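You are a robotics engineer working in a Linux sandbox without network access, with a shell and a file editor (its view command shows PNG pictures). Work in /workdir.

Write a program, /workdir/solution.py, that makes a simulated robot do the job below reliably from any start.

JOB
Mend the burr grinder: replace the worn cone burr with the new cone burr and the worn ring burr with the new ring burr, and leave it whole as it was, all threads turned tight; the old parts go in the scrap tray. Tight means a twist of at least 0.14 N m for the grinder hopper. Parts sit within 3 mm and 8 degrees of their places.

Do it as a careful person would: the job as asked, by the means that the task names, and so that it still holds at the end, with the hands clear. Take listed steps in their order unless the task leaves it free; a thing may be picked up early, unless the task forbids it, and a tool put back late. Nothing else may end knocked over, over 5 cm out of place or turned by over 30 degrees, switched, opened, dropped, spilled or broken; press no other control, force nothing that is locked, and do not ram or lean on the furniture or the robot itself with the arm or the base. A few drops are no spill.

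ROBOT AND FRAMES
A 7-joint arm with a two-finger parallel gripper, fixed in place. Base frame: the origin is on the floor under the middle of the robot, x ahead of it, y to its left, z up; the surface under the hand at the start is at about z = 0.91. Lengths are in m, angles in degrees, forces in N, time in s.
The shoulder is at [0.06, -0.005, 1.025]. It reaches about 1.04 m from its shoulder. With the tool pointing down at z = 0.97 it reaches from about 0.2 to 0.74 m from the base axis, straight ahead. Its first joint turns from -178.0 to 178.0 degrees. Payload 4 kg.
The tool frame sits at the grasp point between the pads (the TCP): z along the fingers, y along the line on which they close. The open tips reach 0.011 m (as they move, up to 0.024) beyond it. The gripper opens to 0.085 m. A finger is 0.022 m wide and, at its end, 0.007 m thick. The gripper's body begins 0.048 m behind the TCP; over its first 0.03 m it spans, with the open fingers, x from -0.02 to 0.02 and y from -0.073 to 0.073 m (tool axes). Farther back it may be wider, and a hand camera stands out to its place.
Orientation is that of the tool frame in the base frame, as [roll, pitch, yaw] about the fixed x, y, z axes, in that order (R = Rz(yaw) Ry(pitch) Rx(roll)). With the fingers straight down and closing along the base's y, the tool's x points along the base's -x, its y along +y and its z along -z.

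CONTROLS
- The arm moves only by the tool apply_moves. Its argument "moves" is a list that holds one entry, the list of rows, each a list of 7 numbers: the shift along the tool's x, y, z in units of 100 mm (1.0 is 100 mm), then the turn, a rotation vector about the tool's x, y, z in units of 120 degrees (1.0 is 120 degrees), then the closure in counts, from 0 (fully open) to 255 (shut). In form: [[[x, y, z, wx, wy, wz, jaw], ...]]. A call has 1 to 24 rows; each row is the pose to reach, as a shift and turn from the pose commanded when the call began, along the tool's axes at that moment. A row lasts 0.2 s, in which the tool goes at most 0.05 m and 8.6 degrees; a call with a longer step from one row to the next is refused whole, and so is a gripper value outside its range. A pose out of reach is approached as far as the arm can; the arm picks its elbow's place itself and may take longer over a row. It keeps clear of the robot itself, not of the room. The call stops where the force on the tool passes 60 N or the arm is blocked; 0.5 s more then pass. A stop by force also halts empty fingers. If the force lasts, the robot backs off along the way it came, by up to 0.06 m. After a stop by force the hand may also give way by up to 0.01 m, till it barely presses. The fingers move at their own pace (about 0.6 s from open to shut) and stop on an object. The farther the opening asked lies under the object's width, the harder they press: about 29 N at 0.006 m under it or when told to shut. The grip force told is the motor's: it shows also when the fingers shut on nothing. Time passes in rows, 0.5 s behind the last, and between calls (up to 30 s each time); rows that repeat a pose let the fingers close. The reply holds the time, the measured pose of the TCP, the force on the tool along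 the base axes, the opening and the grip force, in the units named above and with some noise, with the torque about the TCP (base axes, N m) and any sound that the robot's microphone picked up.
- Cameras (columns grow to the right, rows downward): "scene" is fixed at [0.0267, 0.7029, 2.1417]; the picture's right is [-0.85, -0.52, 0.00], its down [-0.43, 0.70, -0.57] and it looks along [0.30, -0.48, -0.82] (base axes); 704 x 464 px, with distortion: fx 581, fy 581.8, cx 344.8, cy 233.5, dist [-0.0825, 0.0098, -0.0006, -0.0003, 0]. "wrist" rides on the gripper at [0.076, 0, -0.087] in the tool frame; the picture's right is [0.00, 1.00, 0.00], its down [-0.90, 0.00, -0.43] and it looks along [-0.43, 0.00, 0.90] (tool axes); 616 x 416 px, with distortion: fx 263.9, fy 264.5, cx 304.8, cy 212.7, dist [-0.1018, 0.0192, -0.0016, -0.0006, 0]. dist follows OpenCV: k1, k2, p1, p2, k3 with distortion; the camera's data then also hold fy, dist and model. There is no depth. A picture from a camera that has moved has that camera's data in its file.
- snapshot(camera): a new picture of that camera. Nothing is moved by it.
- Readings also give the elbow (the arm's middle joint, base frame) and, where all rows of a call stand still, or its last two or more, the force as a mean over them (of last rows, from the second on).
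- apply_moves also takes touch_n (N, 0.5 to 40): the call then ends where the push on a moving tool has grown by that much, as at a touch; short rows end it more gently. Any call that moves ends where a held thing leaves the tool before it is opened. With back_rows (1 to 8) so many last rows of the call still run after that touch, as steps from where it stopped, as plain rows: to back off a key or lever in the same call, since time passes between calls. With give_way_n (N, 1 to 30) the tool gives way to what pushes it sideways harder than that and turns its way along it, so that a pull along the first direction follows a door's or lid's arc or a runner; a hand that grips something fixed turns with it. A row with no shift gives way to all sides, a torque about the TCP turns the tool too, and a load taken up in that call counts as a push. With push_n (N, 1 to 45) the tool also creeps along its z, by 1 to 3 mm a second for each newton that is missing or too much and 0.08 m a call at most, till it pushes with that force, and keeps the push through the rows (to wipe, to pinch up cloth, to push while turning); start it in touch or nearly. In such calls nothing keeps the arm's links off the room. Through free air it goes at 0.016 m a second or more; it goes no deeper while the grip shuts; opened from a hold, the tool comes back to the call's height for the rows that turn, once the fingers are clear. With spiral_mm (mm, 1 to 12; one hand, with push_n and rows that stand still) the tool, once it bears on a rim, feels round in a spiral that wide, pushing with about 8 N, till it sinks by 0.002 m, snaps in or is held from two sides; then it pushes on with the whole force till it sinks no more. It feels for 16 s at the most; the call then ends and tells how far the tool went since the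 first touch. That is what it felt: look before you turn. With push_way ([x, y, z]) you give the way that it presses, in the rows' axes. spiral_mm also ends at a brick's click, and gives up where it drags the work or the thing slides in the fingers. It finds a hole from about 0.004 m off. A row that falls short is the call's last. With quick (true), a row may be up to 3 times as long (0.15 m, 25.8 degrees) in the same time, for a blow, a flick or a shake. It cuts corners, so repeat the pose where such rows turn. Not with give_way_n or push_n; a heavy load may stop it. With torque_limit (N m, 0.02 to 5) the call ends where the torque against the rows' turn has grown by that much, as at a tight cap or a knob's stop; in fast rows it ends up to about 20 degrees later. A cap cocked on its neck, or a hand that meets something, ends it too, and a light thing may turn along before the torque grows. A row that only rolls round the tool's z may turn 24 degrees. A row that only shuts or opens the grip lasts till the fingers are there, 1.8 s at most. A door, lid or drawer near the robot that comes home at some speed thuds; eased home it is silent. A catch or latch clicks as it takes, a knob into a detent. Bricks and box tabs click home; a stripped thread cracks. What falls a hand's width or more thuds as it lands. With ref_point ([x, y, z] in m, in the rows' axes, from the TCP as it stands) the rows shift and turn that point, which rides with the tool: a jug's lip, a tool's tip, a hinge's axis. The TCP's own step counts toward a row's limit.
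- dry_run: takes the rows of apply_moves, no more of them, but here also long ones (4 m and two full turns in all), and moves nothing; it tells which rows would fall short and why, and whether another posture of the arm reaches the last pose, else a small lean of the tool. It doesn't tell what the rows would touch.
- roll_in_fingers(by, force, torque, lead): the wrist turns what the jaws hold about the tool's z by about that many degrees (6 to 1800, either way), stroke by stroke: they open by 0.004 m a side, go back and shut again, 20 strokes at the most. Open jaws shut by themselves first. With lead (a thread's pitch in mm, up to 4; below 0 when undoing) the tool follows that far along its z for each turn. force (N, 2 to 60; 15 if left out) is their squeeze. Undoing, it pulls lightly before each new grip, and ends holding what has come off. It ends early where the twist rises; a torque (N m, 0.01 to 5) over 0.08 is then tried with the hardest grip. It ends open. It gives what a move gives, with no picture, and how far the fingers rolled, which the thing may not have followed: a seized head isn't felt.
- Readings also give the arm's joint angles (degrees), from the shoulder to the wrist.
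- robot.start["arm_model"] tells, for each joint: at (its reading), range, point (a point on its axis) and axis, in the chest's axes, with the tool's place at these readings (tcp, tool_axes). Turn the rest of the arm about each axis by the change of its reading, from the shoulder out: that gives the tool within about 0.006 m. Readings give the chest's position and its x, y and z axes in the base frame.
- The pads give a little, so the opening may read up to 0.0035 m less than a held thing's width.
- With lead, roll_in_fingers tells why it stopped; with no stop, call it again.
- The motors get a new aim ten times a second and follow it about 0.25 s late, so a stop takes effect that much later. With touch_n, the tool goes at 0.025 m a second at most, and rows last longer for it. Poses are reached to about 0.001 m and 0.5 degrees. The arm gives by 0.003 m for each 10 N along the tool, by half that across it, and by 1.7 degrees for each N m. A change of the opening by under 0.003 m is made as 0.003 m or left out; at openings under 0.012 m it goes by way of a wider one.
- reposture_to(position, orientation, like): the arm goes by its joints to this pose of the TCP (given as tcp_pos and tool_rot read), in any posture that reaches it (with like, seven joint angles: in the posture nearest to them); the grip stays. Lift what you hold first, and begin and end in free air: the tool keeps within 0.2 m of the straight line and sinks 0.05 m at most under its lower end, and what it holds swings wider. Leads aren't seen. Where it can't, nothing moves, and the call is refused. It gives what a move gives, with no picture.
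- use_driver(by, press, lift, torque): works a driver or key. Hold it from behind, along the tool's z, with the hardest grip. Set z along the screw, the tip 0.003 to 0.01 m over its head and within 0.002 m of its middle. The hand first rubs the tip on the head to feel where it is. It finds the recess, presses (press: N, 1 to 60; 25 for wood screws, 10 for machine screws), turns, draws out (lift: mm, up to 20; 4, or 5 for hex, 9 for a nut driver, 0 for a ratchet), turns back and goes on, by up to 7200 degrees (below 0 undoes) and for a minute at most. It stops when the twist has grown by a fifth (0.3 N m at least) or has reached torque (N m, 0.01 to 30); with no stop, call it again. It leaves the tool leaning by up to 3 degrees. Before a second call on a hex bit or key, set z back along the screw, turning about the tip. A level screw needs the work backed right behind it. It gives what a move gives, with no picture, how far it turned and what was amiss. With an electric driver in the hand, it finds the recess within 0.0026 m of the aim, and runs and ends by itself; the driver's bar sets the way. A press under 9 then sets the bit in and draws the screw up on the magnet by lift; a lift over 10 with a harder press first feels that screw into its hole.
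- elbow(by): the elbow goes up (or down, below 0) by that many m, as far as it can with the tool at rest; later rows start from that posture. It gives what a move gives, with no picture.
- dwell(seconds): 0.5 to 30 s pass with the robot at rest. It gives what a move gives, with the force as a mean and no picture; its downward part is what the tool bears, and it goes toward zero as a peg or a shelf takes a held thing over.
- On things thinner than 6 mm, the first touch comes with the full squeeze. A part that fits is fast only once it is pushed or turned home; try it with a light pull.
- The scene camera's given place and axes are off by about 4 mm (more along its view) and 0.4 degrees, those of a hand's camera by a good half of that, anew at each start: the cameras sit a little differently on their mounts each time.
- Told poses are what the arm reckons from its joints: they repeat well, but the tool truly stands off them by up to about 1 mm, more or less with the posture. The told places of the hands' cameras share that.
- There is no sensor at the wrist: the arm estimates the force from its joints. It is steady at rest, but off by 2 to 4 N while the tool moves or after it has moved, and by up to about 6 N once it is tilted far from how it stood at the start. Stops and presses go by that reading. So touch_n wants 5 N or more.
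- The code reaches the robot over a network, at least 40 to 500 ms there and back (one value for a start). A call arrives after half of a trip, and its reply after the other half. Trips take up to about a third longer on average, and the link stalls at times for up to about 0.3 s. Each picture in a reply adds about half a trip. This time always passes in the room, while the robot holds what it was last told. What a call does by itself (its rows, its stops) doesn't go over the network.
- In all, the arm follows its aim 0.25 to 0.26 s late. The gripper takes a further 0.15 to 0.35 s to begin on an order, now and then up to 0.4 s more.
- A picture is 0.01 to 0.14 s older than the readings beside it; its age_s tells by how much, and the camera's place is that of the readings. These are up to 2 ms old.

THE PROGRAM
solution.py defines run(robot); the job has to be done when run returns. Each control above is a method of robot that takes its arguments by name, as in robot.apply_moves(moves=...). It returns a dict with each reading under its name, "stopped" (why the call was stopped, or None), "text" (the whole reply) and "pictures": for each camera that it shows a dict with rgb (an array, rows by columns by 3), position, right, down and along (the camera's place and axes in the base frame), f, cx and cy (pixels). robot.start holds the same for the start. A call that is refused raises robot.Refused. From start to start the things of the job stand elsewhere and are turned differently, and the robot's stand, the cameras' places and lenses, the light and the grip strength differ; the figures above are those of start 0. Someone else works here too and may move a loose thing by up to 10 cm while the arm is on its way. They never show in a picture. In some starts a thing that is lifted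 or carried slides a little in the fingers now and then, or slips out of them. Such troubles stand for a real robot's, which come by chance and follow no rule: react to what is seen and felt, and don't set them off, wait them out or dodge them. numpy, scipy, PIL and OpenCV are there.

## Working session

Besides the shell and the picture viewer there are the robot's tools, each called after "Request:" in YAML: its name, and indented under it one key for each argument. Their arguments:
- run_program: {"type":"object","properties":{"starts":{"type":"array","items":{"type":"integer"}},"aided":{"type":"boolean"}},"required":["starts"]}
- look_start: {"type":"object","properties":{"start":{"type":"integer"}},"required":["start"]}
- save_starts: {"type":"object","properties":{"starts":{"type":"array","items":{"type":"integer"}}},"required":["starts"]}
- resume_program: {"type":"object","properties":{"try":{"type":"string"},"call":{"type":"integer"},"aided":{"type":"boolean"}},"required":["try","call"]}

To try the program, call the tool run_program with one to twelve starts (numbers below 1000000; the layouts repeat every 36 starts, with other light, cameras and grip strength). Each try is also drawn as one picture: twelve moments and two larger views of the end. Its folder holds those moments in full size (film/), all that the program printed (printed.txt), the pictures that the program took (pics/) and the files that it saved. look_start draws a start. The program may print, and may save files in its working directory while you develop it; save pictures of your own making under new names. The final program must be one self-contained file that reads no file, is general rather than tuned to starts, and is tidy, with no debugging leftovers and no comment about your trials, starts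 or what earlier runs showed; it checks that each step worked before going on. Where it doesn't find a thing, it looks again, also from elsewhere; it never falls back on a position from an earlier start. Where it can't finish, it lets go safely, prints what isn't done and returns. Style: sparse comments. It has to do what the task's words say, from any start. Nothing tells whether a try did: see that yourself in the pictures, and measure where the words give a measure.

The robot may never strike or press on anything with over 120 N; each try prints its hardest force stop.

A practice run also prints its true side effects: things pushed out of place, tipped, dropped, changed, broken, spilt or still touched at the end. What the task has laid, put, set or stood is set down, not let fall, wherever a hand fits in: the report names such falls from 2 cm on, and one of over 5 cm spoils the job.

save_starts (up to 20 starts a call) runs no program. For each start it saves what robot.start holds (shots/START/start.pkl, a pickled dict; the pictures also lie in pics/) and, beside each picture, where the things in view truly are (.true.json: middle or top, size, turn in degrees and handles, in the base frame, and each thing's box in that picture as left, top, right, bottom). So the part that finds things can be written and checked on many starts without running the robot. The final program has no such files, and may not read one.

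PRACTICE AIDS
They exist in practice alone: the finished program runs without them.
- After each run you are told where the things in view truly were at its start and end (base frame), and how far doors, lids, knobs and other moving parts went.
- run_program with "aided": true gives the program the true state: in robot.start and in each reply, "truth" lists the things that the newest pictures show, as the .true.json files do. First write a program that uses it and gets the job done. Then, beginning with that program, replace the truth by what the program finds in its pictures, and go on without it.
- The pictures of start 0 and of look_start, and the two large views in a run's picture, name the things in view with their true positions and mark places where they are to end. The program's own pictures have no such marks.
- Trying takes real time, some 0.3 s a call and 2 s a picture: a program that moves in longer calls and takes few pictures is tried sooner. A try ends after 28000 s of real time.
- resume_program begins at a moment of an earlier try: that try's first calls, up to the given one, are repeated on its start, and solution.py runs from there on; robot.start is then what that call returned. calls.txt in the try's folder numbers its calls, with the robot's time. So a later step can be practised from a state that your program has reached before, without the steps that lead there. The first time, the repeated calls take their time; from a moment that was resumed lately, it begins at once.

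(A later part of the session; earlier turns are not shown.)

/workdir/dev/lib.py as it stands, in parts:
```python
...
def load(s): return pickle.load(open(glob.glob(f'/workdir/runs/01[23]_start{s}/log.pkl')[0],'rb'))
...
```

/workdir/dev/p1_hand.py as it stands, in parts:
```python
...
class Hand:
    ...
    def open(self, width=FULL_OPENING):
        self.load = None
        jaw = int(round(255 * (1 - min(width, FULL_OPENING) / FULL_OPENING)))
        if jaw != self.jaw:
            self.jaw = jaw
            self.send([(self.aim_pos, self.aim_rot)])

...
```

Request:
run_program:
  starts: [4,2,5,6,7,8,9,10,11,12]
  aided: true

```text
start 4: the program ran to its end; ended at 470 s after 212 calls; force stops 1, the hardest at 74 N; side effects: none; picture: runs/018_start4/film.png
truly, at the start (base frame, m): new cone burr middle [0.576, 0.251, 0.932], turned -96.0 degrees; new ring burr middle [0.245, 0.192, 0.923], turned -78.0 degrees; grinder hopper middle [0.45, 0.05, 1.099], turned -90.0 degrees; scrap tray top [0.404, -0.176, 0.914], turned -83.0 degrees; burr grinder middle [0.438, 0.05, 0.994], turned -90.0 degrees; spares pad middle [0.38, 0.25, 0.912], turned -90.0 degrees; scrap tray middle [0.404, -0.176, 0.924], turned -83.0 degrees; grinder leaflet middle [0.66, -0.025, 1.043], turned -85.0 degrees
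truly, at the end (base frame, m): new cone burr middle [0.576, 0.251, 0.932], turned -96.0 degrees; new ring burr middle [0.245, 0.192, 0.923], turned -78.0 degrees; grinder hopper middle [0.474, 0.342, 0.949], turned 62.0 degrees; worn cone burr middle [0.45, 0.05, 1.082], turned -90.0 degrees; worn ring burr middle [0.253, -0.296, 0.923], turned -176.0 degrees; scrap tray top [0.404, -0.176, 0.914], turned -83.0 degrees; scrap tray middle [0.404, -0.176, 0.924], turned -83.0 degrees; burr grinder middle [0.437, 0.05, 0.994], turned -90.0 degrees
truly, parts that move: tap lever turns from 0 (shut) to 40 (open) degrees: 0 at the start, 0 to 0 on the way, 0 at the end; tap spout turns from 0 (shut) to 60 (open) degrees: 0 at the start, 0 to 0 on the way, 0 at the end
Stopped because the arm fell short. Not done: put the worn ring burr in the tray; put the worn cone burr in the tray; fit the new cone burr; fit the new ring burr; screw on the hopper.
212 calls !! Mishap in scrap: the worn ring burr finds no place in the tray|!! Mishap in scrap: the tray is no longer where it was seen|!! Mishap in take: the worn ring burr is no longer where it was seen|!! Mishap in scrap: the tray is no longer where it was seen|!! Mishap in travel: the arm fell short|!! Mishap in travel: the arm fell short|!! Mishap in travel: stopped in row 2: the force on the tool passed its limit at 74 N (the|!! Mishap in travel: the arm fell short

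start 2: the program ran to its end; ended at 554 s after 252 calls; force stops 0; side effects: none; picture: runs/018_start2/film.png
truly, at the start (base frame, m): new cone burr middle [0.472, 0.378, 0.932], turned -70.0 degrees; new ring burr middle [0.26, 0.302, 0.923], turned -85.0 degrees; grinder hopper middle [0.45, 0.1, 1.099], turned -90.0 degrees; scrap tray top [0.398, -0.137, 0.914], turned -115.0 degrees; burr grinder middle [0.438, 0.1, 0.994], turned -90.0 degrees; scrap tray middle [0.398, -0.137, 0.924], turned -115.0 degrees; grinder leaflet middle [0.659, 0.122, 1.043], turned -87.0 degrees
truly, at the end (base frame, m): new cone burr middle [0.45, 0.1, 1.082], turned -29.0 degrees; new ring burr middle [0.45, 0.1, 1.073], turned -93.0 degrees; grinder hopper middle [0.45, 0.1, 1.099], turned -153.0 degrees; worn cone burr middle [0.386, -0.167, 0.936], turned -27.0 degrees; worn ring burr middle [0.411, -0.11, 0.927], turned 163.0 degrees; scrap tray top [0.398, -0.137, 0.914], turned -115.0 degrees; burr grinder middle [0.438, 0.1, 0.994], turned -90.0 degrees; grinder leaflet middle [0.659, 0.122, 1.043], turned -87.0 degrees; spares pad middle [0.38, 0.3, 0.912], turned -90.0 degrees; scrap tray middle [0.398, -0.137, 0.924], turned -115.0 degrees
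truly, parts that move: tap spout turns from 0 (shut) to 60 (open) degrees: 0 at the start, 0 to 0 on the way, 0 at the end; tap lever turns from 0 (shut) to 40 (open) degrees: 0 at the start, 0 to 0 on the way, 0 at the end
The grinder is mended.
252 calls !! Mishap in take: the hopper is no longer where it was seen

start 5: the program ran to its end; ended at 543 s after 237 calls; force stops 0; side effects: none; picture: runs/018_start5/film.png
truly, at the start (base frame, m): new cone burr middle [0.584, 0.17, 0.932], turned -156.0 degrees; new ring burr middle [0.681, 0.254, 0.923], turned -118.0 degrees; grinder hopper middle [0.6, 0.05, 1.099], turned -90.0 degrees; scrap tray top [0.503, -0.149, 0.914], turned -105.0 degrees; burr grinder middle [0.588, 0.05, 0.994], turned -90.0 degrees; scrap tray middle [0.503, -0.149, 0.924], turned -105.0 degrees; spares pad middle [0.53, 0.25, 0.912], turned -90.0 degrees
truly, at the end (base frame, m): new cone burr middle [0.6, 0.05, 1.082], turned -150.0 degrees; new ring burr middle [0.6, 0.05, 1.073], turned -93.0 degrees; grinder hopper middle [0.6, 0.05, 1.099], turned -148.0 degrees; worn cone burr middle [0.495, -0.18, 0.936], turned 157.0 degrees; worn ring burr middle [0.511, -0.121, 0.927], turned 165.0 degrees; scrap tray top [0.503, -0.149, 0.914], turned -105.0 degrees; burr grinder middle [0.587, 0.05, 0.994], turned -90.0 degrees; grinder leaflet middle [0.81, -0.032, 1.043], turned -87.0 degrees; spares pad middle [0.53, 0.25, 0.912], turned -90.0 degrees; scrap tray middle [0.503, -0.149, 0.924], turned -105.0 degrees
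The grinder is mended.
237 calls !! Mishap in take: the new cone burr is no longer where it was seen

start 6: the program ran to its end; ended at 526 s after 253 calls; force stops 0; side effects: none; picture: runs/018_start6/film.png
truly, at the start (base frame, m): new cone burr middle [0.106, 0.382, 0.932], turned 170.0 degrees; new ring burr middle [0.073, 0.627, 0.923], turned -159.0 degrees; grinder hopper middle [0.318, 0.46, 1.099], turned -45.0 degrees; scrap tray top [0.428, 0.338, 0.914], turned -58.0 degrees; scrap tray middle [0.428, 0.338, 0.924], turned -58.0 degrees; burr grinder middle [0.309, 0.451, 0.994], turned -45.0 degrees
truly, at the end (base frame, m): new cone burr middle [0.318, 0.46, 1.082], turned -104.0 degrees; new ring burr middle [0.318, 0.46, 1.073], turned -48.0 degrees; grinder hopper middle [0.318, 0.46, 1.099], turned -100.0 degrees; worn cone burr middle [0.445, 0.314, 0.936], turned 14.0 degrees; worn ring burr middle [0.412, 0.365, 0.927], turned -179.0 degrees; scrap tray top [0.428, 0.338, 0.914], turned -58.0 degrees; burr grinder middle [0.309, 0.451, 0.994], turned -45.0 degrees; grinder leaflet middle [0.447, 0.63, 1.043], turned -45.0 degrees; scrap tray middle [0.428, 0.338, 0.924], turned -58.0 degrees; spares pad middle [0.127, 0.552, 0.912], turned -45.0 degrees
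truly, parts that move: tap spout turns from 0 (shut) to 60 (open) degrees: 0 at the start, 0 to 0 on the way, 0 at the end; tap lever turns from 0 (shut) to 40 (open) degrees: 0 at the start, 0 to 0 on the way, 0 at the end
The grinder is mended.
253 calls !! Mishap in check_seated: the new ring burr does not sit in its place

start 7: the program ran to its end; ended at 277 s after 110 calls; force stops 6, the hardest at 160 N; side effects: none; picture: runs/018_start7/film.png
truly, at the start (base frame, m): new cone burr middle [0.292, 0.247, 0.935], turned 108.0 degrees; new ring burr middle [0.469, 0.334, 0.923], turned -35.0 degrees; grinder hopper middle [0.45, 0.1, 1.099], turned -90.0 degrees; scrap tray top [0.439, -0.111, 0.914], turned -88.0 degrees; scrap tray middle [0.439, -0.111, 0.924], turned -88.0 degrees; burr grinder middle [0.438, 0.1, 0.994], turned -90.0 degrees; grinder leaflet middle [0.649, 0.155, 1.043], turned -86.0 degrees
truly, at the end (base frame, m): new cone burr middle [0.292, 0.247, 0.935], turned 108.0 degrees; new ring burr middle [0.469, 0.334, 0.923], turned -35.0 degrees; grinder hopper middle [0.449, 0.233, 0.949], turned 62.0 degrees; worn cone burr middle [0.366, -0.236, 0.932], turned -135.0 degrees; worn ring burr middle [0.437, -0.08, 0.927], turned 168.0 degrees; scrap tray top [0.439, -0.111, 0.914], turned -88.0 degrees; scrap tray middle [0.439, -0.111, 0.924], turned -88.0 degrees; burr grinder middle [0.438, 0.1, 0.994], turned -90.0 degrees
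Stopped because stopped in row 1: the force on the tool passed its limit at 70 N (the readings are from after the stop); the commanded pose is now the measured one. Not done: put the worn cone burr in the tray; fit the new cone burr; fit the new ring burr; screw on the hopper.
110 calls !! Mishap in travel: stopped in row 2: the force on the tool passed its limit at 60 N (the|!! Mishap in travel: stopped in row 2: the force on the tool passed its limit at 160 N (th|!! Mishap in travel: stopped in row 3: the force on the tool passed its limit at 60 N (the|!! Mishap in travel: stopped in row 3: the force on the tool passed its limit at 60 N (the|!! Mishap in travel: stopped in row 2: the force on the tool passed its limit at 60 N (the|!! Mishap in travel: the arm fell short|!! Mishap in travel: the arm fell short|!! Mishap in travel: stopped in row 1: the force on the tool pass

start 8: the program ran to its end; ended at 658 s after 289 calls; force stops 0; side effects: none; picture: runs/018_start8/film.png
truly, at the start (base frame, m): new cone burr middle [0.634, -0.205, 0.932], turned -27.0 degrees; new ring burr middle [0.275, -0.042, 0.923], turned -152.0 degrees; grinder hopper middle [0.354, -0.283, 1.099], turned -135.0 degrees; worn cone burr middle [0.354, -0.283, 1.082], turned -135.0 degrees; worn ring burr middle [0.354, -0.283, 1.073], turned -135.0 degrees; scrap tray top [0.148, -0.332, 0.914], turned -144.0 degrees; spares pad middle [0.445, -0.092, 0.912], turned -135.0 degrees; burr grinder middle [0.345, -0.274, 0.994], turned -135.0 degrees; grinder leaflet middle [0.476, -0.429, 1.043], turned -135.0 degrees; scrap tray middle [0.148, -0.332, 0.924], turned -144.0 degrees
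truly, at the end (base frame, m): new cone burr middle [0.353, -0.283, 1.082], turned -16.0 degrees; new ring burr middle [0.354, -0.283, 1.073], turned -138.0 degrees; grinder hopper middle [0.354, -0.283, 1.099], turned 173.0 degrees; worn cone burr middle [0.123, -0.349, 0.936], turned -51.0 degrees; worn ring burr middle [0.173, -0.313, 0.927], turned 134.0 degrees; scrap tray top [0.148, -0.332, 0.914], turned -144.0 degrees; burr grinder middle [0.345, -0.274, 0.994], turned -135.0 degrees; grinder leaflet middle [0.476, -0.429, 1.043], turned -135.0 degrees; scrap tray middle [0.148, -0.332, 0.924], turned -144.0 degrees; spares pad middle [0.445, -0.092, 0.912], turned -135.0 degrees
truly, parts that move: tap lever turns from 0 (shut) to 40 (open) degrees: 0 at the start, 0 to 0 on the way, 0 at the end; tap spout turns from 0 (shut) to 60 (open) degrees: 0 at the start, 0 to 0 on the way, 0 at the end
The grinder is mended.
289 calls !! Mishap in scrap: the tray is no longer where it was seen|!! Mishap in take: the new cone burr is no longer where it was seen

start 9: the program ran to its end; ended at 6 s after 6 calls; force stops 0; side effects: none; picture: runs/018_start9/film.png
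truly, at the start (base frame, m): new cone burr middle [0.468, -0.282, 0.932], turned 80.0 degrees; new ring burr middle [0.273, -0.164, 0.923], turned 165.0 degrees; grinder hopper middle [0.283, -0.354, 1.099], turned -135.0 degrees; worn cone burr middle [0.283, -0.354, 1.082], turned -135.0 degrees; worn ring burr middle [0.283, -0.354, 1.073], turned -135.0 degrees; scrap tray top [0.165, -0.471, 0.914], turned -133.0 degrees; spares pad middle [0.375, -0.163, 0.912], turned -135.0 degrees; burr grinder middle [0.274, -0.345, 0.994], turned -135.0 degrees
truly, at the end (base frame, m): new cone burr middle [0.468, -0.282, 0.932], turned 80.0 degrees; new ring burr middle [0.273, -0.164, 0.923], turned 165.0 degrees; grinder hopper middle [0.283, -0.354, 1.099], turned -135.0 degrees; worn cone burr middle [0.283, -0.354, 1.082], turned -135.0 degrees; worn ring burr middle [0.283, -0.354, 1.073], turned -135.0 degrees; scrap tray top [0.165, -0.471, 0.914], turned -133.0 degrees; burr grinder middle [0.274, -0.345, 0.994], turned -135.0 degrees; spares pad middle [0.375, -0.163, 0.912], turned -135.0 degrees; grinder leaflet middle [0.333, -0.573, 1.043], turned -138.0 degrees; scrap tray middle [0.165, -0.471, 0.924], turned -133.0 degrees
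^^^^^^^^^^^^^^^^^^^^^^^^^^^^^^^^^^
  File "solution.py", line 960, in gaps
    gaps = np.min([block.gap(points) for block in self.blocks(ignore)], 0)
                                                  ~~~~~~~~~~~^^^^^^^^
  File "solution.py", line 941, in blocks
    found = [self.deck, Block(at(self.axis, DECK), (0.0255, 0, 0.010), np.eye(3), True),
             ^^^^^^^^^
  File "solution.py", line 903, in deck
    return Block(at(self.axis, DECK - 0.075), (0.0625, 0.058, 0.075), turned(self.yaw))
                 ~~^^^^^^^^^^^^^^^^^^^^^^^^^
  File "solution.py", line 44, in at
    return np.array([xy[0], xy[1], z])
                     ~~^^^
TypeError: 'NoneType' object is not subscriptable

6 calls !! Mishap in find_grinder: the arm fell short|!! TypeError in travel: 'NoneType' object is not subscriptable

start 10: the program ran to its end; ended at 495 s after 237 calls; force stops 0; side effects: none; picture: runs/018_start10/film.png
truly, at the start (base frame, m): new cone burr middle [0.464, 0.237, 0.936], turned -145.0 degrees; new ring burr middle [0.608, 0.24, 0.923], turned -13.0 degrees; grinder hopper middle [0.55, 0.1, 1.099], turned -90.0 degrees; scrap tray top [0.538, -0.059, 0.914], turned -96.0 degrees; burr grinder middle [0.538, 0.1, 0.994], turned -90.0 degrees; scrap tray middle [0.538, -0.059, 0.924], turned -96.0 degrees; spares pad middle [0.462, 0.259, 0.912], turned -118.0 degrees; grinder leaflet middle [0.78, 0.073, 1.043], turned -91.0 degrees
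truly, at the end (base frame, m): new cone burr middle [0.55, 0.1, 1.082], turned -90.0 degrees; new ring burr middle [0.55, 0.1, 1.073], turned -92.0 degrees; grinder hopper middle [0.55, 0.1, 1.099], turned -150.0 degrees; worn cone burr middle [0.536, -0.09, 0.936], turned -10.0 degrees; worn ring burr middle [0.542, -0.029, 0.927], turned 156.0 degrees; scrap tray top [0.538, -0.059, 0.914], turned -96.0 degrees; burr grinder middle [0.538, 0.1, 0.994], turned -90.0 degrees; grinder leaflet middle [0.78, 0.073, 1.043], turned -91.0 degrees; scrap tray middle [0.538, -0.059, 0.924], turned -96.0 degrees; spares pad middle [0.462, 0.259, 0.912], turned -118.0 degrees
The grinder is mended.
237 calls

start 11: the program ran to its end; ended at 1103 s after 336 calls; force stops 0; side effects: none; picture: runs/018_start11/film.png
truly, at the start (base frame, m): new cone burr middle [0.497, -0.333, 0.932], turned 21.0 degrees; new ring burr middle [0.344, -0.147, 0.927], turned -6.0 degrees; grinder hopper middle [0.354, -0.354, 1.099], turned -135.0 degrees; worn cone burr middle [0.354, -0.354, 1.082], turned -135.0 degrees; worn ring burr middle [0.354, -0.354, 1.073], turned -135.0 degrees; scrap tray top [0.228, -0.47, 0.914], turned -126.0 degrees; spares pad middle [0.387, -0.177, 0.912], turned -134.0 degrees; burr grinder middle [0.345, -0.345, 0.994], turned -135.0 degrees; tap spout middle [0.922, -0.068, 1.182], turned to 0.0 degrees (shut 0.0, open 60.0)
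truly, at the end (base frame, m): new cone burr middle [0.354, -0.353, 1.082], turned 46.0 degrees; new ring burr middle [0.353, -0.353, 1.073], turned 43.0 degrees; grinder hopper middle [0.353, -0.354, 1.099], turned -29.0 degrees; worn cone burr middle [0.21, -0.496, 0.936], turned -37.0 degrees; worn ring burr middle [0.248, -0.445, 0.927], turned 169.0 degrees; scrap tray top [0.228, -0.47, 0.914], turned -126.0 degrees; burr grinder middle [0.344, -0.345, 0.994], turned -135.0 degrees; grinder leaflet middle [0.405, -0.595, 1.043], turned -134.0 degrees; scrap tray middle [0.228, -0.47, 0.924], turned -126.0 degrees; spares pad middle [0.387, -0.178, 0.912], turned -134.0 degrees
truly, parts that move: tap spout turns from 0 (shut) to 60 (open) degrees: 0 at the start, 0 to 0 on the way, 0 at the end; sink unit cupboard door turns from 0 (shut) to 94 (open) degrees: 0 at the start, 0 to 0 on the way, 0 at the end
The grinder is mended.
336 calls !! Mishap in travel: a part slipped out of the fingers|!! Mishap in unscrew: the hopper does not come off

start 12: the program ran to its end; ended at 8 s after 6 calls; force stops 0; side effects: none; picture: runs/018_start12/film.png
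truly, at the start (base frame, m): new cone burr middle [0.564, 0.108, 0.936], turned -70.0 degrees; new ring burr middle [0.603, 0.23, 0.923], turned -33.0 degrees; grinder hopper middle [0.55, -0.05, 1.099], turned -90.0 degrees; scrap tray top [0.46, -0.224, 0.914], turned -79.0 degrees; burr grinder middle [0.538, -0.05, 0.994], turned -90.0 degrees; spares pad middle [0.527, 0.147, 0.912], turned -114.0 degrees; scrap tray middle [0.46, -0.224, 0.924], turned -79.0 degrees; grinder leaflet middle [0.772, -0.035, 1.043], turned -94.0 degrees
truly, at the end (base frame, m): new cone burr middle [0.564, 0.108, 0.936], turned -70.0 degrees; new ring burr middle [0.603, 0.23, 0.923], turned -33.0 degrees; grinder hopper middle [0.55, -0.05, 1.099], turned -90.0 degrees; scrap tray top [0.46, -0.224, 0.914], turned -79.0 degrees; scrap tray middle [0.46, -0.224, 0.924], turned -79.0 degrees; burr grinder middle [0.538, -0.05, 0.994], turned -90.0 degrees
^^^^^^^^^^^^^^^^^^^^^^^^^^^^^^^^^^
  File "solution.py", line 960, in gaps
    gaps = np.min([block.gap(points) for block in self.blocks(ignore)], 0)
                                                  ~~~~~~~~~~~^^^^^^^^
  File "solution.py", line 941, in blocks
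    found = [self.deck, Block(at(self.axis, DECK), (0.0255, 0, 0.010), np.eye(3), True),
             ^^^^^^^^^
  File "solution.py", line 903, in deck
    return Block(at(self.axis, DECK - 0.075), (0.0625, 0.058, 0.075), turned(self.yaw))
                 ~~^^^^^^^^^^^^^^^^^^^^^^^^^
  File "solution.py", line 44, in at
    return np.array([xy[0], xy[1], z])
                     ~~^^^
TypeError: 'NoneType' object is not subscriptable

6 calls !! TypeError in travel: 'NoneType' object is not subscriptable
```

```bash
cd /workdir && sed -n '/scrap worn cone/,$p' runs/018_start7/trace.txt | cut -c1-170 | head -30; echo; sed -n '/scrap worn ring/,$p' runs/018_start4/trace.txt | grep -v '^    *[a-z]' | cut -c1-150 | head -90; cat runs/018_start9/trace.txt | head -5
```

```text
  78  221.4 scrap worn cone burr 
  78  221.4   take worn cone burr
  81  230.0     travel: G[0.1, 0.4] z1161.6 twist 176 tilt [0.0, 0.0] w38.4
  84  235.9     take: G[-0.1, 0.3] z1109.6 twist 176 tilt [0, 0] w13.7 load [-0.1, -0.0, 49.6]
  86  241.3   travel: G[-7.0, -243.0] z1013.8 twist 120 tilt [0.0, 0.0] w13.7
  87  241.3   find_tray: False 
  87  241.3   set_aside
  90  246.9     . apply_moves {} row 2: the force on the tool passed its limit at 60 N (the readi [282.0, -222.6, 1008.4] 
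  90  246.9     !! Mishap in travel: stopped in row 2: the force on the tool passed its limit at 60 N (the readings are from after the stop); the commanded pose is now th
  90  246.9 recover
  90  246.9   set_aside
  93  250.9     . apply_moves {} row 2: the force on the tool passed its limit at 160 N (the read [281.9, -221.1, 990.8] 
  93  250.9     !! Mishap in travel: stopped in row 2: the force on the tool passed its limit at 160 N (the readings are from after the stop); the commanded pose is now t
  93  250.9 recover
  93  250.9   set_aside
  96  254.8     travel: G[-165.5, -322.3] z989.9 twist 180 tilt [0.0, 0.0] w13.7
  97  256.9     . apply_moves {'touch_n': 6} row 5: the force on the tool changed by as much as was asked; th [281.7, -221.7, 974.4] 
  97  256.9     lower: False G[-166.0, -322.7] z974.4 twist 180 tilt [0.0, 0.0] w13.7 miss 14.8
 100  261.0     . apply_moves {} row 3: the force on the tool passed its limit at 60 N (the readi [307.0, -225.8, 1020.5] 
 100  261.0     !! Mishap in travel: stopped in row 3: the force on the tool passed its limit at 60 N (the readings are from after the stop); the commanded pose is now th
 100  261.0 recover
 100  261.0   set_aside
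 101  262.6     . apply_moves {} row 3: the force on the tool passed its limit at 60 N (the readi [342.8, -233.4, 1022.1] 
 101  262.6     !! Mishap in travel: stopped in row 3: the force on the tool passed its limit at 60 N (the readings are from after the stop); the commanded pose is now th
 101  262.6 recover
 101  262.6   set_aside
 102  264.1     . apply_moves {} row 2: the force on the tool passed its limit at 60 N (the readi [352.8, -233.2, 1023.9] 
 102  264.1     !! Mishap in travel: stopped in row 2: the force on the tool passed its limit at 60 N (the readings are from after the stop); the commanded pose is now th
 102  264.1 recover
 102  264.1   set_aside

  58  170.3 scrap worn ring burr 
  62  179.6   travel: G[0.5, -0.3] z1128.3 twist 45 tilt [0.0, 0.0] w85.3
  69  189.9   look_at_seat: G[-0.0, 0.2] dz 3.5 sharp 0.80; grinder [450.0, 49.5] yaw -0.0 err [0.5, -0.5] -0.0
  69  189.9   take worn ring burr
  72  197.5     travel: G[0.3, -0.1] z1144.3 twist 183 tilt [0.0, 0.0] w68.1
  75  203.4     take: G[0.2, -0.1] z1094.1 twist 183 tilt [0, 0] w43.2 load [-0.2, 0.0, 34.1]
  77  208.5   travel: G[-49.6, -198.3] z998.2 twist 120 tilt [-0.0, -0.0] w43.2
  78  208.5   find_tray: True err [-5.4, -14.0] 89
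  79  212.2   travel: G[-20.1, -236.5] z998.3 twist 40 tilt [-0.0, -0.0] w43.2
  80  212.2   find_tray: True err [-2.5, -1.6] -1
  81  215.9   travel: G[-51.8, -196.6] z998.3 twist 120 tilt [-0.0, -0.0] w43.2
  82  215.9   find_tray: True err [-1.9, -12.7] 89
  83  219.6   travel: G[-16.9, -235.6] z998.4 twist 40 tilt [-0.0, -0.0] w43.2
  84  219.6   find_tray: True err [-1.7, -2.4] -1
  84  219.6   !! Mishap in scrap: the worn ring burr finds no place in the tray
  84  219.6 recover
  84  219.6   set_aside
  87  226.0     travel: G[-215.3, -296.2] z974.1 twist 180 tilt [-0.0, -0.0] w43.2
  88  228.4     . apply_moves {'touch_n': 6} row 8: the force on the tool changed by as much as was asked; th [234.2, -246.1, 944.1] 
  88  228.4     lower: True G[-215.6, -296.0] z944.1 twist 180 tilt [-0.0, -0.0] w43.2 miss -0.0
  90  231.1     set_aside: G[-216.1, -296.2] z999.2 twist 180 tilt [-0.0, -0.0] w59.5
  91  233.2 scrap worn ring burr 
  91  233.2   find worn ring burr
  94  240.4     travel: G[-215.9, -296.3] z1104.6 twist 315 tilt [0.0, 0.0] w85.3
 101  250.8     find_tray: False 
 101  250.8     survey: at G[-215.3, -296.1] z1105 
 101  250.8   take worn ring burr
 104  262.2     travel: G[-215.9, -295.9] z991.1 twist 185 tilt [0, 0] w68.4
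 108  268.6     take: G[-215.9, -295.7] z941.3 twist 185 tilt [0, 0] w43.7 load [0.4, -0.0, 34.2]
 110  274.1   travel: G[-50.8, -197.9] z998.2 twist 280 tilt [0.0, 0.0] w43.7
 111  274.1   find_tray: False 
 111  274.1   set_aside
 113  280.2     travel: G[-215.8, -295.8] z974.3 twist 180 tilt [0.0, 0.0] w43.7
 114  282.8     . apply_moves {'touch_n': 6} row 9: the force on the tool changed by as much as was asked; th [233.5, -245.9, 941.0] 
 114  282.8     lower: True G[-216.3, -295.8] z941.0 twist 180 tilt [0.0, 0.0] w43.7 miss -3.2
 116  285.6     set_aside: G[-216.1, -295.7] z995.8 twist 180 tilt [0.0, 0.0] w59.5
 116  285.6   !! Mishap in scrap: the tray is no longer where it was seen
 116  285.6 recover
 117  287.7 scrap worn ring burr 
 117  287.7   find worn ring burr
 120  294.8     travel: G[-216.1, -296.4] z1105.2 twist 315 tilt [0.0, 0.0] w85.3
 127  305.2     find_tray: False 
 127  305.2     survey: at G[-216.6, -296.1] z1105 
 127  305.2   seek_tray
 129  312.4     travel: G[-89.7, -189.6] z1170.1 twist 45 tilt [0.0, 0.0] w85.3
 136  322.9     find_tray: True err [0.1, -2.3] -1
 136  322.9   take worn ring burr
 140  333.6     travel: G[-216.3, -296.1] z990.8 twist 185 tilt [0, 0] w68.4
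 142  335.6     !! Mishap in take: the worn ring burr is no longer where it was seen
 142  335.6 recover
 143  338.4 scrap worn ring burr 
 143  338.4   find worn ring burr
 146  345.5     travel: G[-216.6, -296.1] z1104.7 twist 315 tilt [0.0, 0.0] w85.3
 153  355.8     find_tray: False 
 153  355.8     survey: at G[-216.2, -296.5] z1105 
 153  355.8   take worn ring burr
 156  367.0     travel: G[-216.0, -296.0] z990.7 twist 185 tilt [0, 0] w68.4
 159  372.5     take: G[-215.9, -295.5] z941.3 twist 185 tilt [0, 0] w43.9 load [0.3, 0.0, 34.2]
 161  377.9   travel: G[-48.4, -197.3] z997.9 twist 280 tilt [-0.0, -0.0] w43.9
 162  377.9   find_tray: False 
 162  377.9   set_aside
 164  384.1     travel: G[-216.4, -295.4] z974.2 twist 180 tilt [-0.0, -0.0] w43.9
 165  386.6     . apply_moves {'touch_n': 6} row 9: the force on the tool changed by as much as was asked; th [233.5, -245.3, 941.1] 
 165  386.6     lower: True G[-216.3, -295.2] z941.1 twist 180 tilt [-0.0, -0.0] w43.9 miss -3.1
 167  389.4     set_aside: G[-216.2, -295.7] z996.4 twist 180 tilt [-0.0, -0.0] w60.1
 167  389.4   !! Mishap in scrap: the tray is no longer where it was seen
 167  389.4 recover
 168  391.5 scrap worn ring burr 
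 168  391.5   find worn ring burr
 171  398.5     travel: G[-216.1, -295.4] z1104.7 twist 45 tilt [0.0, 0.0] w85.3
 178  408.9     find_tray: False 
 178  408.9     survey: at G[-216.3, -295.9] z1105 
 178  408.9   seek_tray
 180  416.5     travel: G[-89.6, -189.1] z1169.7 twist 315 tilt [0.0, 0.0] w85.3
 187  427.0     find_tray: True err [-0.1, -2.0] -1
 187  427.0   take worn ring burr
 190  435.5     travel: G[-216.3, -295.7] z991.0 twist 185 tilt [0, 0] w68.1
 193  441.2     take: G[-216.6, -295.6] z941.0 twist 185 tilt [0, 0] w43.9 load [0.0, 0.0, 33.9]
 195  444.9   travel: G[-48.6, -196.7] z997.7 twist 120 tilt [-0.0, -0.0] w43.9
 196  444.9   find_tray: True err [-4.2, -13.2] 89
 197  448.5   travel: G[-18.8, -236.3] z998.1 twist 40 tilt [-0.0, -0.0] w43.9
 198  448.5   find_tray: True err [-3.5, 0.5] -1
 199  451.6   travel: G[-52.6, -194.3] z997.3 twist 100 tilt [-0.0, -0.0] w43.7
 200  451.6   find_tray: True err [2.4, -14.7] 83
 201  455.6   travel: G[-12.4, -240.6] z997.7 twist 200 tilt [-0.0, -0.0] w43.7
 202  455.6   find_tray: False 
 202  455.6   set_aside
 204  459.6     !! Mishap in travel: the arm fell short
 204  459.6 recover
 204  459.6   set_aside
   0    0.0 find_grinder
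   3    4.1   !! Mishap in find_grinder: the arm fell short
   3    4.1 recover
   4    4.9 find_grinder
   6    5.7   !! TypeError in travel: 'NoneType' object is not subscriptable
```

View /workdir/runs/018_start7/film.png

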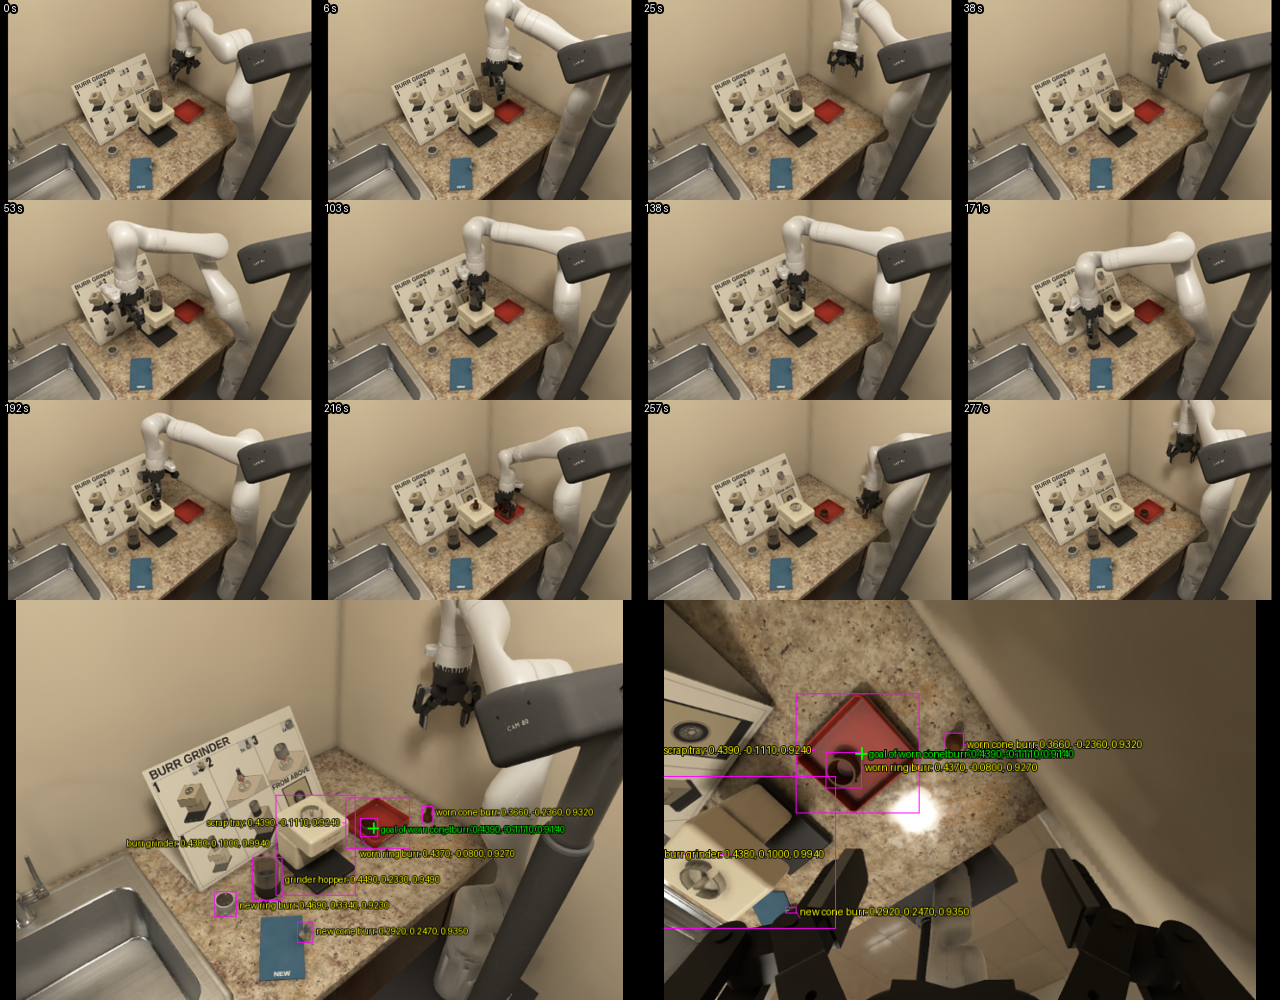

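```bash
cd /workdir && for s in 2 5 8; do grep -B6 -A9 'no longer where' runs/018_start$s/trace.txt | grep -E 'no longer|err' | grep -v find_tray | cut -c1-140| sed 's/  */ /g'; echo; done; sed -n '/fit_ring/,/fit_hopper/p' runs/018_start6/trace.txt | grep -vE 'find_tray|travel' | cut -c1-160 | sed 's/  */ /g'; echo; sed -n '/take_off_hopper/,/scrap worn ring/p' runs/018_start11/trace.txt | grep -vE 'find_tray' | cut -c1-160 | sed 's/  */ /g'; python - <<'E'
import pickle,numpy as np
for s in range(36):
    d=pickle.load(open(f'shots/{s}/start.pkl','rb')); print(s,np.round(d['joint angles']).astype(int).tolist(),np.round(d['elbow'],2).tolist(),np.round(d['tcp_pos'],2).tolist(),end=' | ' if s%2==0 else '\n')
E
```

```text
 hopper [281.1, 196.8, 949.1] tilt 0>0 sc 1.65 steady err [0.1, -0.2, 0.1] true tilt 0 yaw 53.0
 197 410.1 !! Mishap in take: the hopper is no longer where it was seen
 hopper [222.2, 117.9, 949.2] tilt 0>0 sc 1.68 steady err [0.2, -0.1, 0.2] true tilt 0 yaw 53.0

 new ring burr [679.9, 253.8, 923.0] tilt 0>0 sc 1.77 steady err [-1.1, -0.2, 0.0] true tilt 0 yaw -118.0
 new cone burr [582.9, 170.8, 932.1] tilt 0>0 sc 0.69 steady err [-1.1, 0.8, 0.1] true tilt 0 yaw -156.0
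 104 255.1 !! Mishap in take: the new cone burr is no longer where it was seen
 new ring burr [680.0, 253.8, 923.3] tilt 0>0 sc 1.77 steady err [-1.0, -0.2, 0.3] true tilt 0 yaw -118.0
 new cone burr [583.7, 170.8, 932.2] tilt 0>0 sc 0.65 steady err [-0.3, 0.8, 0.2] true tilt 0 yaw -156.0

 104 258.9 !! Mishap in scrap: the tray is no longer where it was seen
 hopper [270.6, -401.7, 949.8] tilt 0>0 sc 1.67 steady err [-0.4, 0.3, 0.8] true tilt 0 yaw -53.0
 worn cone burr [185.1, -473.8, 932.3] tilt 0>0 sc 0.91 steady err [0.1, 0.2, 0.3] true tilt 0 yaw -171.0
 new cone burr [633.9, -204.1, 932.2] tilt 0>0 sc 0.89 steady err [-0.1, 0.9, 0.2] true tilt 0 yaw -27.0
 157 366.2 !! Mishap in take: the new cone burr is no longer where it was seen
 new cone burr [633.9, -204.2, 932.1] tilt 0>0 sc 0.86 steady err [-0.1, 0.8, 0.1] true tilt 0 yaw -27.0

 128 273.6 fit_ring
 128 273.6 find new ring burr
 137 287.4 survey: at G[-63.2, 286.5] z1105 
 new ring burr [73.9, 626.5, 919.1] tilt 0>0 sc 1.69 steady err [0.9, -0.5, -3.9] true tilt 0 yaw -159.0
 137 287.4 take new ring burr
 144 304.9 take: G[-57.3, 290.5] z940.1 twist 181 tilt [0, 0] w43.9 load [-0.1, -0.0, 34.0]
 149 313.2 . apply_moves {'touch_n': 5} row 5: the force on the tool changed by as much as was asked; th [318.8, 460.1, 1100.0] 
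 150 313.2 onto_seat: G[0.7, -0.1] z1100.0 twist 290 tilt [0.0, 0.0] w43.9 h 6.0 true: off [0.2, 0.2] h 10.0 tilt 0 yaw -78.0
 150 313.2 work_in: True G[0.7, -0.1] z1100.0 twist 290 tilt [0.0, 0.0] w43.9 h 6.0
 151 315.9 press: (8, 10) z 1100.0 yaw 350.7 f [-0.2, 1.2, 6.0] t [-0.2, -0.18, 0.13]
 164 332.4 look_at_seat: G[-3.2, 1.3] dz 3.8 sharp 0.49; grinder [318.2, 459.7] yaw 44.6 err [0.3, -0.2] -0.4
 164 332.4 !! Mishap in check_seated: the new ring burr does not sit in its place
 164 332.4 recover
 165 334.1 fit_ring
 165 334.1 find new ring burr
 173 344.3 survey: at G[1.2, -0.3] z1170 
 new ring burr [318.2, 459.6, 1081.5] tilt 0>0 sc 1.67 steady err [0.2, -0.4, -1.5] true tilt 0 yaw -78.0
 173 344.3 take new ring burr
 180 361.2 take: G[-0.5, -0.2] z1102.3 twist 179 tilt [0, 0] w43.9 load [0.5, 0.0, 33.8]
 185 369.1 . apply_moves {'touch_n': 5} row 4: the force on the tool changed by as much as was asked; th [318.8, 459.4, 1102.3] 
 186 369.1 onto_seat: G[0.3, -0.6] z1102.3 twist 290 tilt [0.0, 0.0] w43.9 h 8.5 true: off [0.2, -0.8] h 10.0 tilt 0 yaw 32.0
 187 371.4 press: (5, 8, -12, 0.0007) z 1102.1 yaw 338.7 f [2.1, -0.2, 3.8] t [-0.21, 0.29, 0.15]
 188 373.5 press: (5, 8, -12, 0.0007) z 1102.3 yaw 326.7 f [1.6, -1.2, 6.2] t [-0.08, 0.44, 0.15]
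 189 375.7 press: (5, 8, -12, 0.0007) z 1102.2 yaw 314.7 f [0.7, -1.0, 4.9] t [-0.03, 0.26, 0.17]
 190 377.9 press: (5, 8, -12, 0.0007) z 1102.3 yaw 302.7 f [1.0, 0.5, 3.4] t [0.01, 0.22, 0.08]
 191 380.2 press: (5, 8, -12, 0.0007) z 1102.2 yaw 290.7 f [2.7, -1.5, 4.8] t [0.05, 0.33, 0.17]
 192 382.3 press: (5, 8, -12, 0.0007) z 1102.2 yaw 278.7 f [0.1, -0.3, 3.4] t [0.23, 0.14, 0.01]
 193 384.4 . apply_moves {'push_n': 5, 'torque_limit': 0.3} row 8: the torque grew by the amount asked; the commanded pose i [318.1, 459.7, 1096.6] 
 193 384.4 press: (5, 8, -12, 0.0007) z 1096.6 yaw 270.3 f [2.3, 1.2, -1.6] t [-0.18, 0.36, 0.06]
 193 384.4 work_in: True G[-0.0, 0.1] z1096.6 twist 210 tilt [0.0, 0.0] w43.9 h 2.8
 194 386.9 press: (8, 10) z 1091.9 yaw 270.3 f [0.0, -0.8, 7.1] t [0.09, 0.29, 0.21]
 207 405.9 look_at_seat: G[-0.0, 0.4] dz 1.5 sharp 0.59; grinder [318.2, 459.7] yaw 44.6 err [0.3, -0.2] -0.4
 207 405.9 check_seated: new ring burr [318.2, 459.7, 1073.0] tilt 0>0 sc 0.00 steady err [0.2, -0.3, 0.0] true tilt 0 yaw -48.0
 207 405.9 fit_hopper

 27 42.7 take_off_hopper
 27 42.7 unscrew
 29 53.2 travel: G[0.1, -0.2] z1169.4 twist 180 tilt [0.0, 0.0] w85.2
 35 86.3 . roll_in_fingers {'by': -240, 'lead': -4, 'force': 25} [353.4, -353.7, 1115.3] -240.0
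 41 117.8 . roll_in_fingers {'by': -240, 'lead': -4, 'force': 25} [353.4, -353.9, 1117.6] -240.0
 47 132.6 . roll_in_fingers {'by': -240, 'lead': -4, 'force': 25} it has come off its thread and is still held [353.7, -353.3, 1123.2] -160.0
 47 132.6 set_aside
 48 134.0 . apply_moves {} row 2: the held thing left the tool; the commanded pose is now t [353.5, -353.6, 1172.6] 
 48 134.0 !! Mishap in travel: a part slipped out of the fingers
 48 134.0 recover
 50 136.1 take_off_hopper
 50 136.1 find hopper
 53 139.4 travel: G[-0.6, -0.1] z1169.9 twist 315 tilt [0.0, 0.0] w85.2
 60 148.5 survey: at G[-0.0, 0.1] z1170 
 new ring burr [344.3, -149.2, 922.0] tilt 0>0 sc 1.78 err [0.3, -2.2, -5.0] true tilt 0 yaw -6.0
 hopper [353.4, -354.1, 1103.2] tilt 0>0 sc 1.70 steady err [-0.6, -0.1, -1.8] true tilt 0 yaw 144.0
 new cone burr [494.7, -334.6, 933.1] tilt 0>0 sc 0.56 steady err [-2.3, -1.6, 1.1] true tilt 0 yaw 21.0
 60 148.5 unscrew
 65 212.8 . roll_in_fingers {'by': -240, 'lead': -4, 'force': 25} [352.2, -354.6, 1117.2] -240.0
 71 261.6 . roll_in_fingers {'by': -240, 'lead': -4, 'force': 25} [352.6, -353.7, 1117.3] -240.0
 77 309.9 . roll_in_fingers {'by': -240, 'lead': -4, 'force': 25} [355.1, -353.6, 1120.3] -240.0
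 81 348.4 . roll_in_fingers {'by': -240, 'lead': -4, 'force': 25} [353.1, -354.0, 1123.1] -240.0
 87 405.0 . roll_in_fingers {'by': -240, 'lead': -4, 'force': 25} [351.4, -354.2, 1122.2] -240.0
 93 462.3 . roll_in_fingers {'by': -240, 'lead': -4, 'force': 25} [354.2, -353.6, 1121.3] -240.0
 99 510.6 . roll_in_fingers {'by': -240, 'lead': -4, 'force': 25} [351.3, -354.0, 1121.6] -240.0
 104 557.6 . roll_in_fingers {'by': -240, 'lead': -4, 'force': 25} [351.6, -353.9, 1122.0] -240.0
 109 612.7 . roll_in_fingers {'by': -240, 'lead': -4, 'force': 25} [353.1, -353.8, 1121.8] -240.0
 113 668.5 . roll_in_fingers {'by': -240, 'lead': -4, 'force': 25} [352.0, -354.0, 1121.8] -240.0
 113 668.5 !! Mishap in unscrew: the hopper does not come off
 113 668.5 recover
 114 669.5 take_off_hopper
 114 669.5 find hopper
 116 673.4 travel: G[-0.0, 0.8] z1169.9 twist 315 tilt [0.0, 0.0] w85.2
 123 682.5 survey: at G[-0.0, 0.6] z1170 
 new ring burr [344.5, -149.3, 922.0] tilt 0>0 sc 1.78 err [0.5, -2.3, -5.0] true tilt 0 yaw -6.0
 hopper [353.3, -354.2, 1103.1] tilt 0>0 sc 1.70 steady err [0.3, -0.2, -1.9] true tilt 0 yaw 147.0
 new cone burr [493.5, -333.9, 933.1] tilt 0>0 sc 0.56 steady err [-3.5, -0.9, 1.1] true tilt 0 yaw 21.0
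 123 682.5 unscrew
 126 711.1 . roll_in_fingers {'by': -240, 'lead': -4, 'force': 25} it has come off its thread and is still held [352.8, -353.0, 1120.9] -161.0
 126 711.1 set_aside
 130 720.0 travel: G[-185.8, -118.7] z992.0 twist 180 tilt [0.0, 0.0] w58.4
 131 722.4 . apply_moves {'touch_n': 6} row 9: the force on the tool changed by as much as was asked; th [137.7, -306.6, 959.4] 
 131 722.4 lower: True G[-186.3, -119.0] z959.4 twist 180 tilt [0.0, 0.0] w58.4 miss -2.6
 133 724.7 set_aside: G[-186.5, -118.3] z1014.5 twist 180 tilt [0.0, 0.0] w74.7
 133 724.7 scrap worn ring burr 
0 [-3, 18, 24, 71, -7, 93, -154] [0.19, -0.01, 1.42] [0.48, -0.14, 1.13] | 1 [-29, 24, -52, 69, 19, 95, 161] [0.2, -0.09, 1.41] [0.5, 0.02, 1.13]
2 [7, 18, 27, 71, -8, 93, -162] [0.19, 0.01, 1.42] [0.49, -0.08, 1.13] | 3 [2, 18, 26, 71, -8, 93, -158] [0.19, -0.0, 1.43] [0.49, -0.11, 1.13]
4 [-110, -36, -64, 90, -33, 105, -139] [0.14, 0.24, 1.36] [0.37, 0.04, 1.13] | 5 [112, -29, 69, 93, 28, 98, 138] [0.14, -0.18, 1.39] [0.37, 0.03, 1.13]
6 [24, 0, -6, 92, 0, 89, 150] [0.06, -0.01, 1.45] [0.33, 0.16, 1.13] | 7 [6, 18, 27, 71, -8, 93, -160] [0.19, 0.01, 1.42] [0.49, -0.1, 1.13]
8 [90, -18, 75, 93, 17, 92, 165] [0.07, -0.12, 1.43] [0.37, -0.03, 1.13] | 9 [-111, -37, -63, 90, -34, 106, -137] [0.14, 0.24, 1.36] [0.37, 0.04, 1.13]
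10 [-16, 22, -44, 70, 15, 94, 155] [0.21, -0.05, 1.42] [0.49, 0.09, 1.13] | 11 [3, 18, 27, 71, -8, 93, -157] [0.19, -0.0, 1.42] [0.48, -0.12, 1.13]
12 [-113, -27, -72, 90, -26, 98, -141] [0.13, 0.18, 1.4] [0.37, -0.01, 1.13] | 13 [112, -32, 67, 93, 30, 100, 137] [0.15, -0.2, 1.38] [0.37, 0.01, 1.13]
14 [2, 18, 25, 71, -7, 93, -158] [0.19, -0.0, 1.43] [0.49, -0.11, 1.13] | 15 [-7, 19, -26, 70, 8, 93, 163] [0.19, -0.02, 1.42] [0.49, 0.08, 1.13]
16 [2, 18, 24, 71, -7, 93, -160] [0.19, -0.0, 1.42] [0.49, -0.1, 1.13] | 17 [81, -7, 73, 93, 7, 89, 172] [0.06, -0.05, 1.44] [0.37, 0.0, 1.13]
18 [0, 18, 26, 71, -8, 93, -155] [0.19, -0.01, 1.42] [0.48, -0.13, 1.13] | 19 [-28, 24, -52, 69, 19, 95, 161] [0.2, -0.09, 1.41] [0.5, 0.02, 1.13]
20 [-19, 22, -45, 70, 16, 94, 157] [0.21, -0.06, 1.42] [0.49, 0.07, 1.13] | 21 [78, -7, 74, 93, 7, 89, 175] [0.06, -0.05, 1.44] [0.37, -0.02, 1.13]
22 [5, 18, 26, 71, -8, 93, -160] [0.19, 0.01, 1.42] [0.49, -0.09, 1.13] | 23 [66, 33, 118, 93, -29, 102, -130] [0.17, 0.21, 1.37] [0.37, -0.02, 1.13]
24 [-1, 18, 19, 71, -6, 92, -161] [0.19, -0.01, 1.42] [0.49, -0.11, 1.13] | 25 [-107, -31, -68, 90, -29, 101, -144] [0.12, 0.22, 1.38] [0.37, 0.04, 1.13]
26 [113, -32, 67, 93, 30, 100, 136] [0.16, -0.2, 1.38] [0.37, 0.02, 1.13] | 27 [5, 18, 28, 71, -8, 93, -159] [0.19, 0.01, 1.42] [0.49, -0.1, 1.13]
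28 [-58, 38, -113, 90, 36, 104, 130] [0.18, -0.22, 1.36] [0.37, 0.02, 1.13] | 29 [-19, 24, -51, 70, 19, 95, 152] [0.22, -0.06, 1.41] [0.49, 0.09, 1.13]
30 [-6, 19, -24, 70, 8, 93, 163] [0.19, -0.02, 1.42] [0.49, 0.08, 1.13] | 31 [-13, 21, -37, 70, 12, 93, 159] [0.2, -0.04, 1.42] [0.49, 0.08, 1.13]
32 [-128, -43, -58, 90, -38, 111, -118] [0.23, 0.24, 1.33] [0.37, -0.02, 1.13] | 33 [107, -27, 70, 93, 26, 96, 144] [0.12, -0.18, 1.4] [0.37, 0.01, 1.13]
34 [-7, 0, -1, 91, 0, 89, -173] [0.06, -0.0, 1.45] [0.37, -0.03, 1.13] | 35 [2, 18, 23, 71, -7, 93, -160] [0.19, -0.0, 1.42] [0.49, -0.1, 1.13]
```

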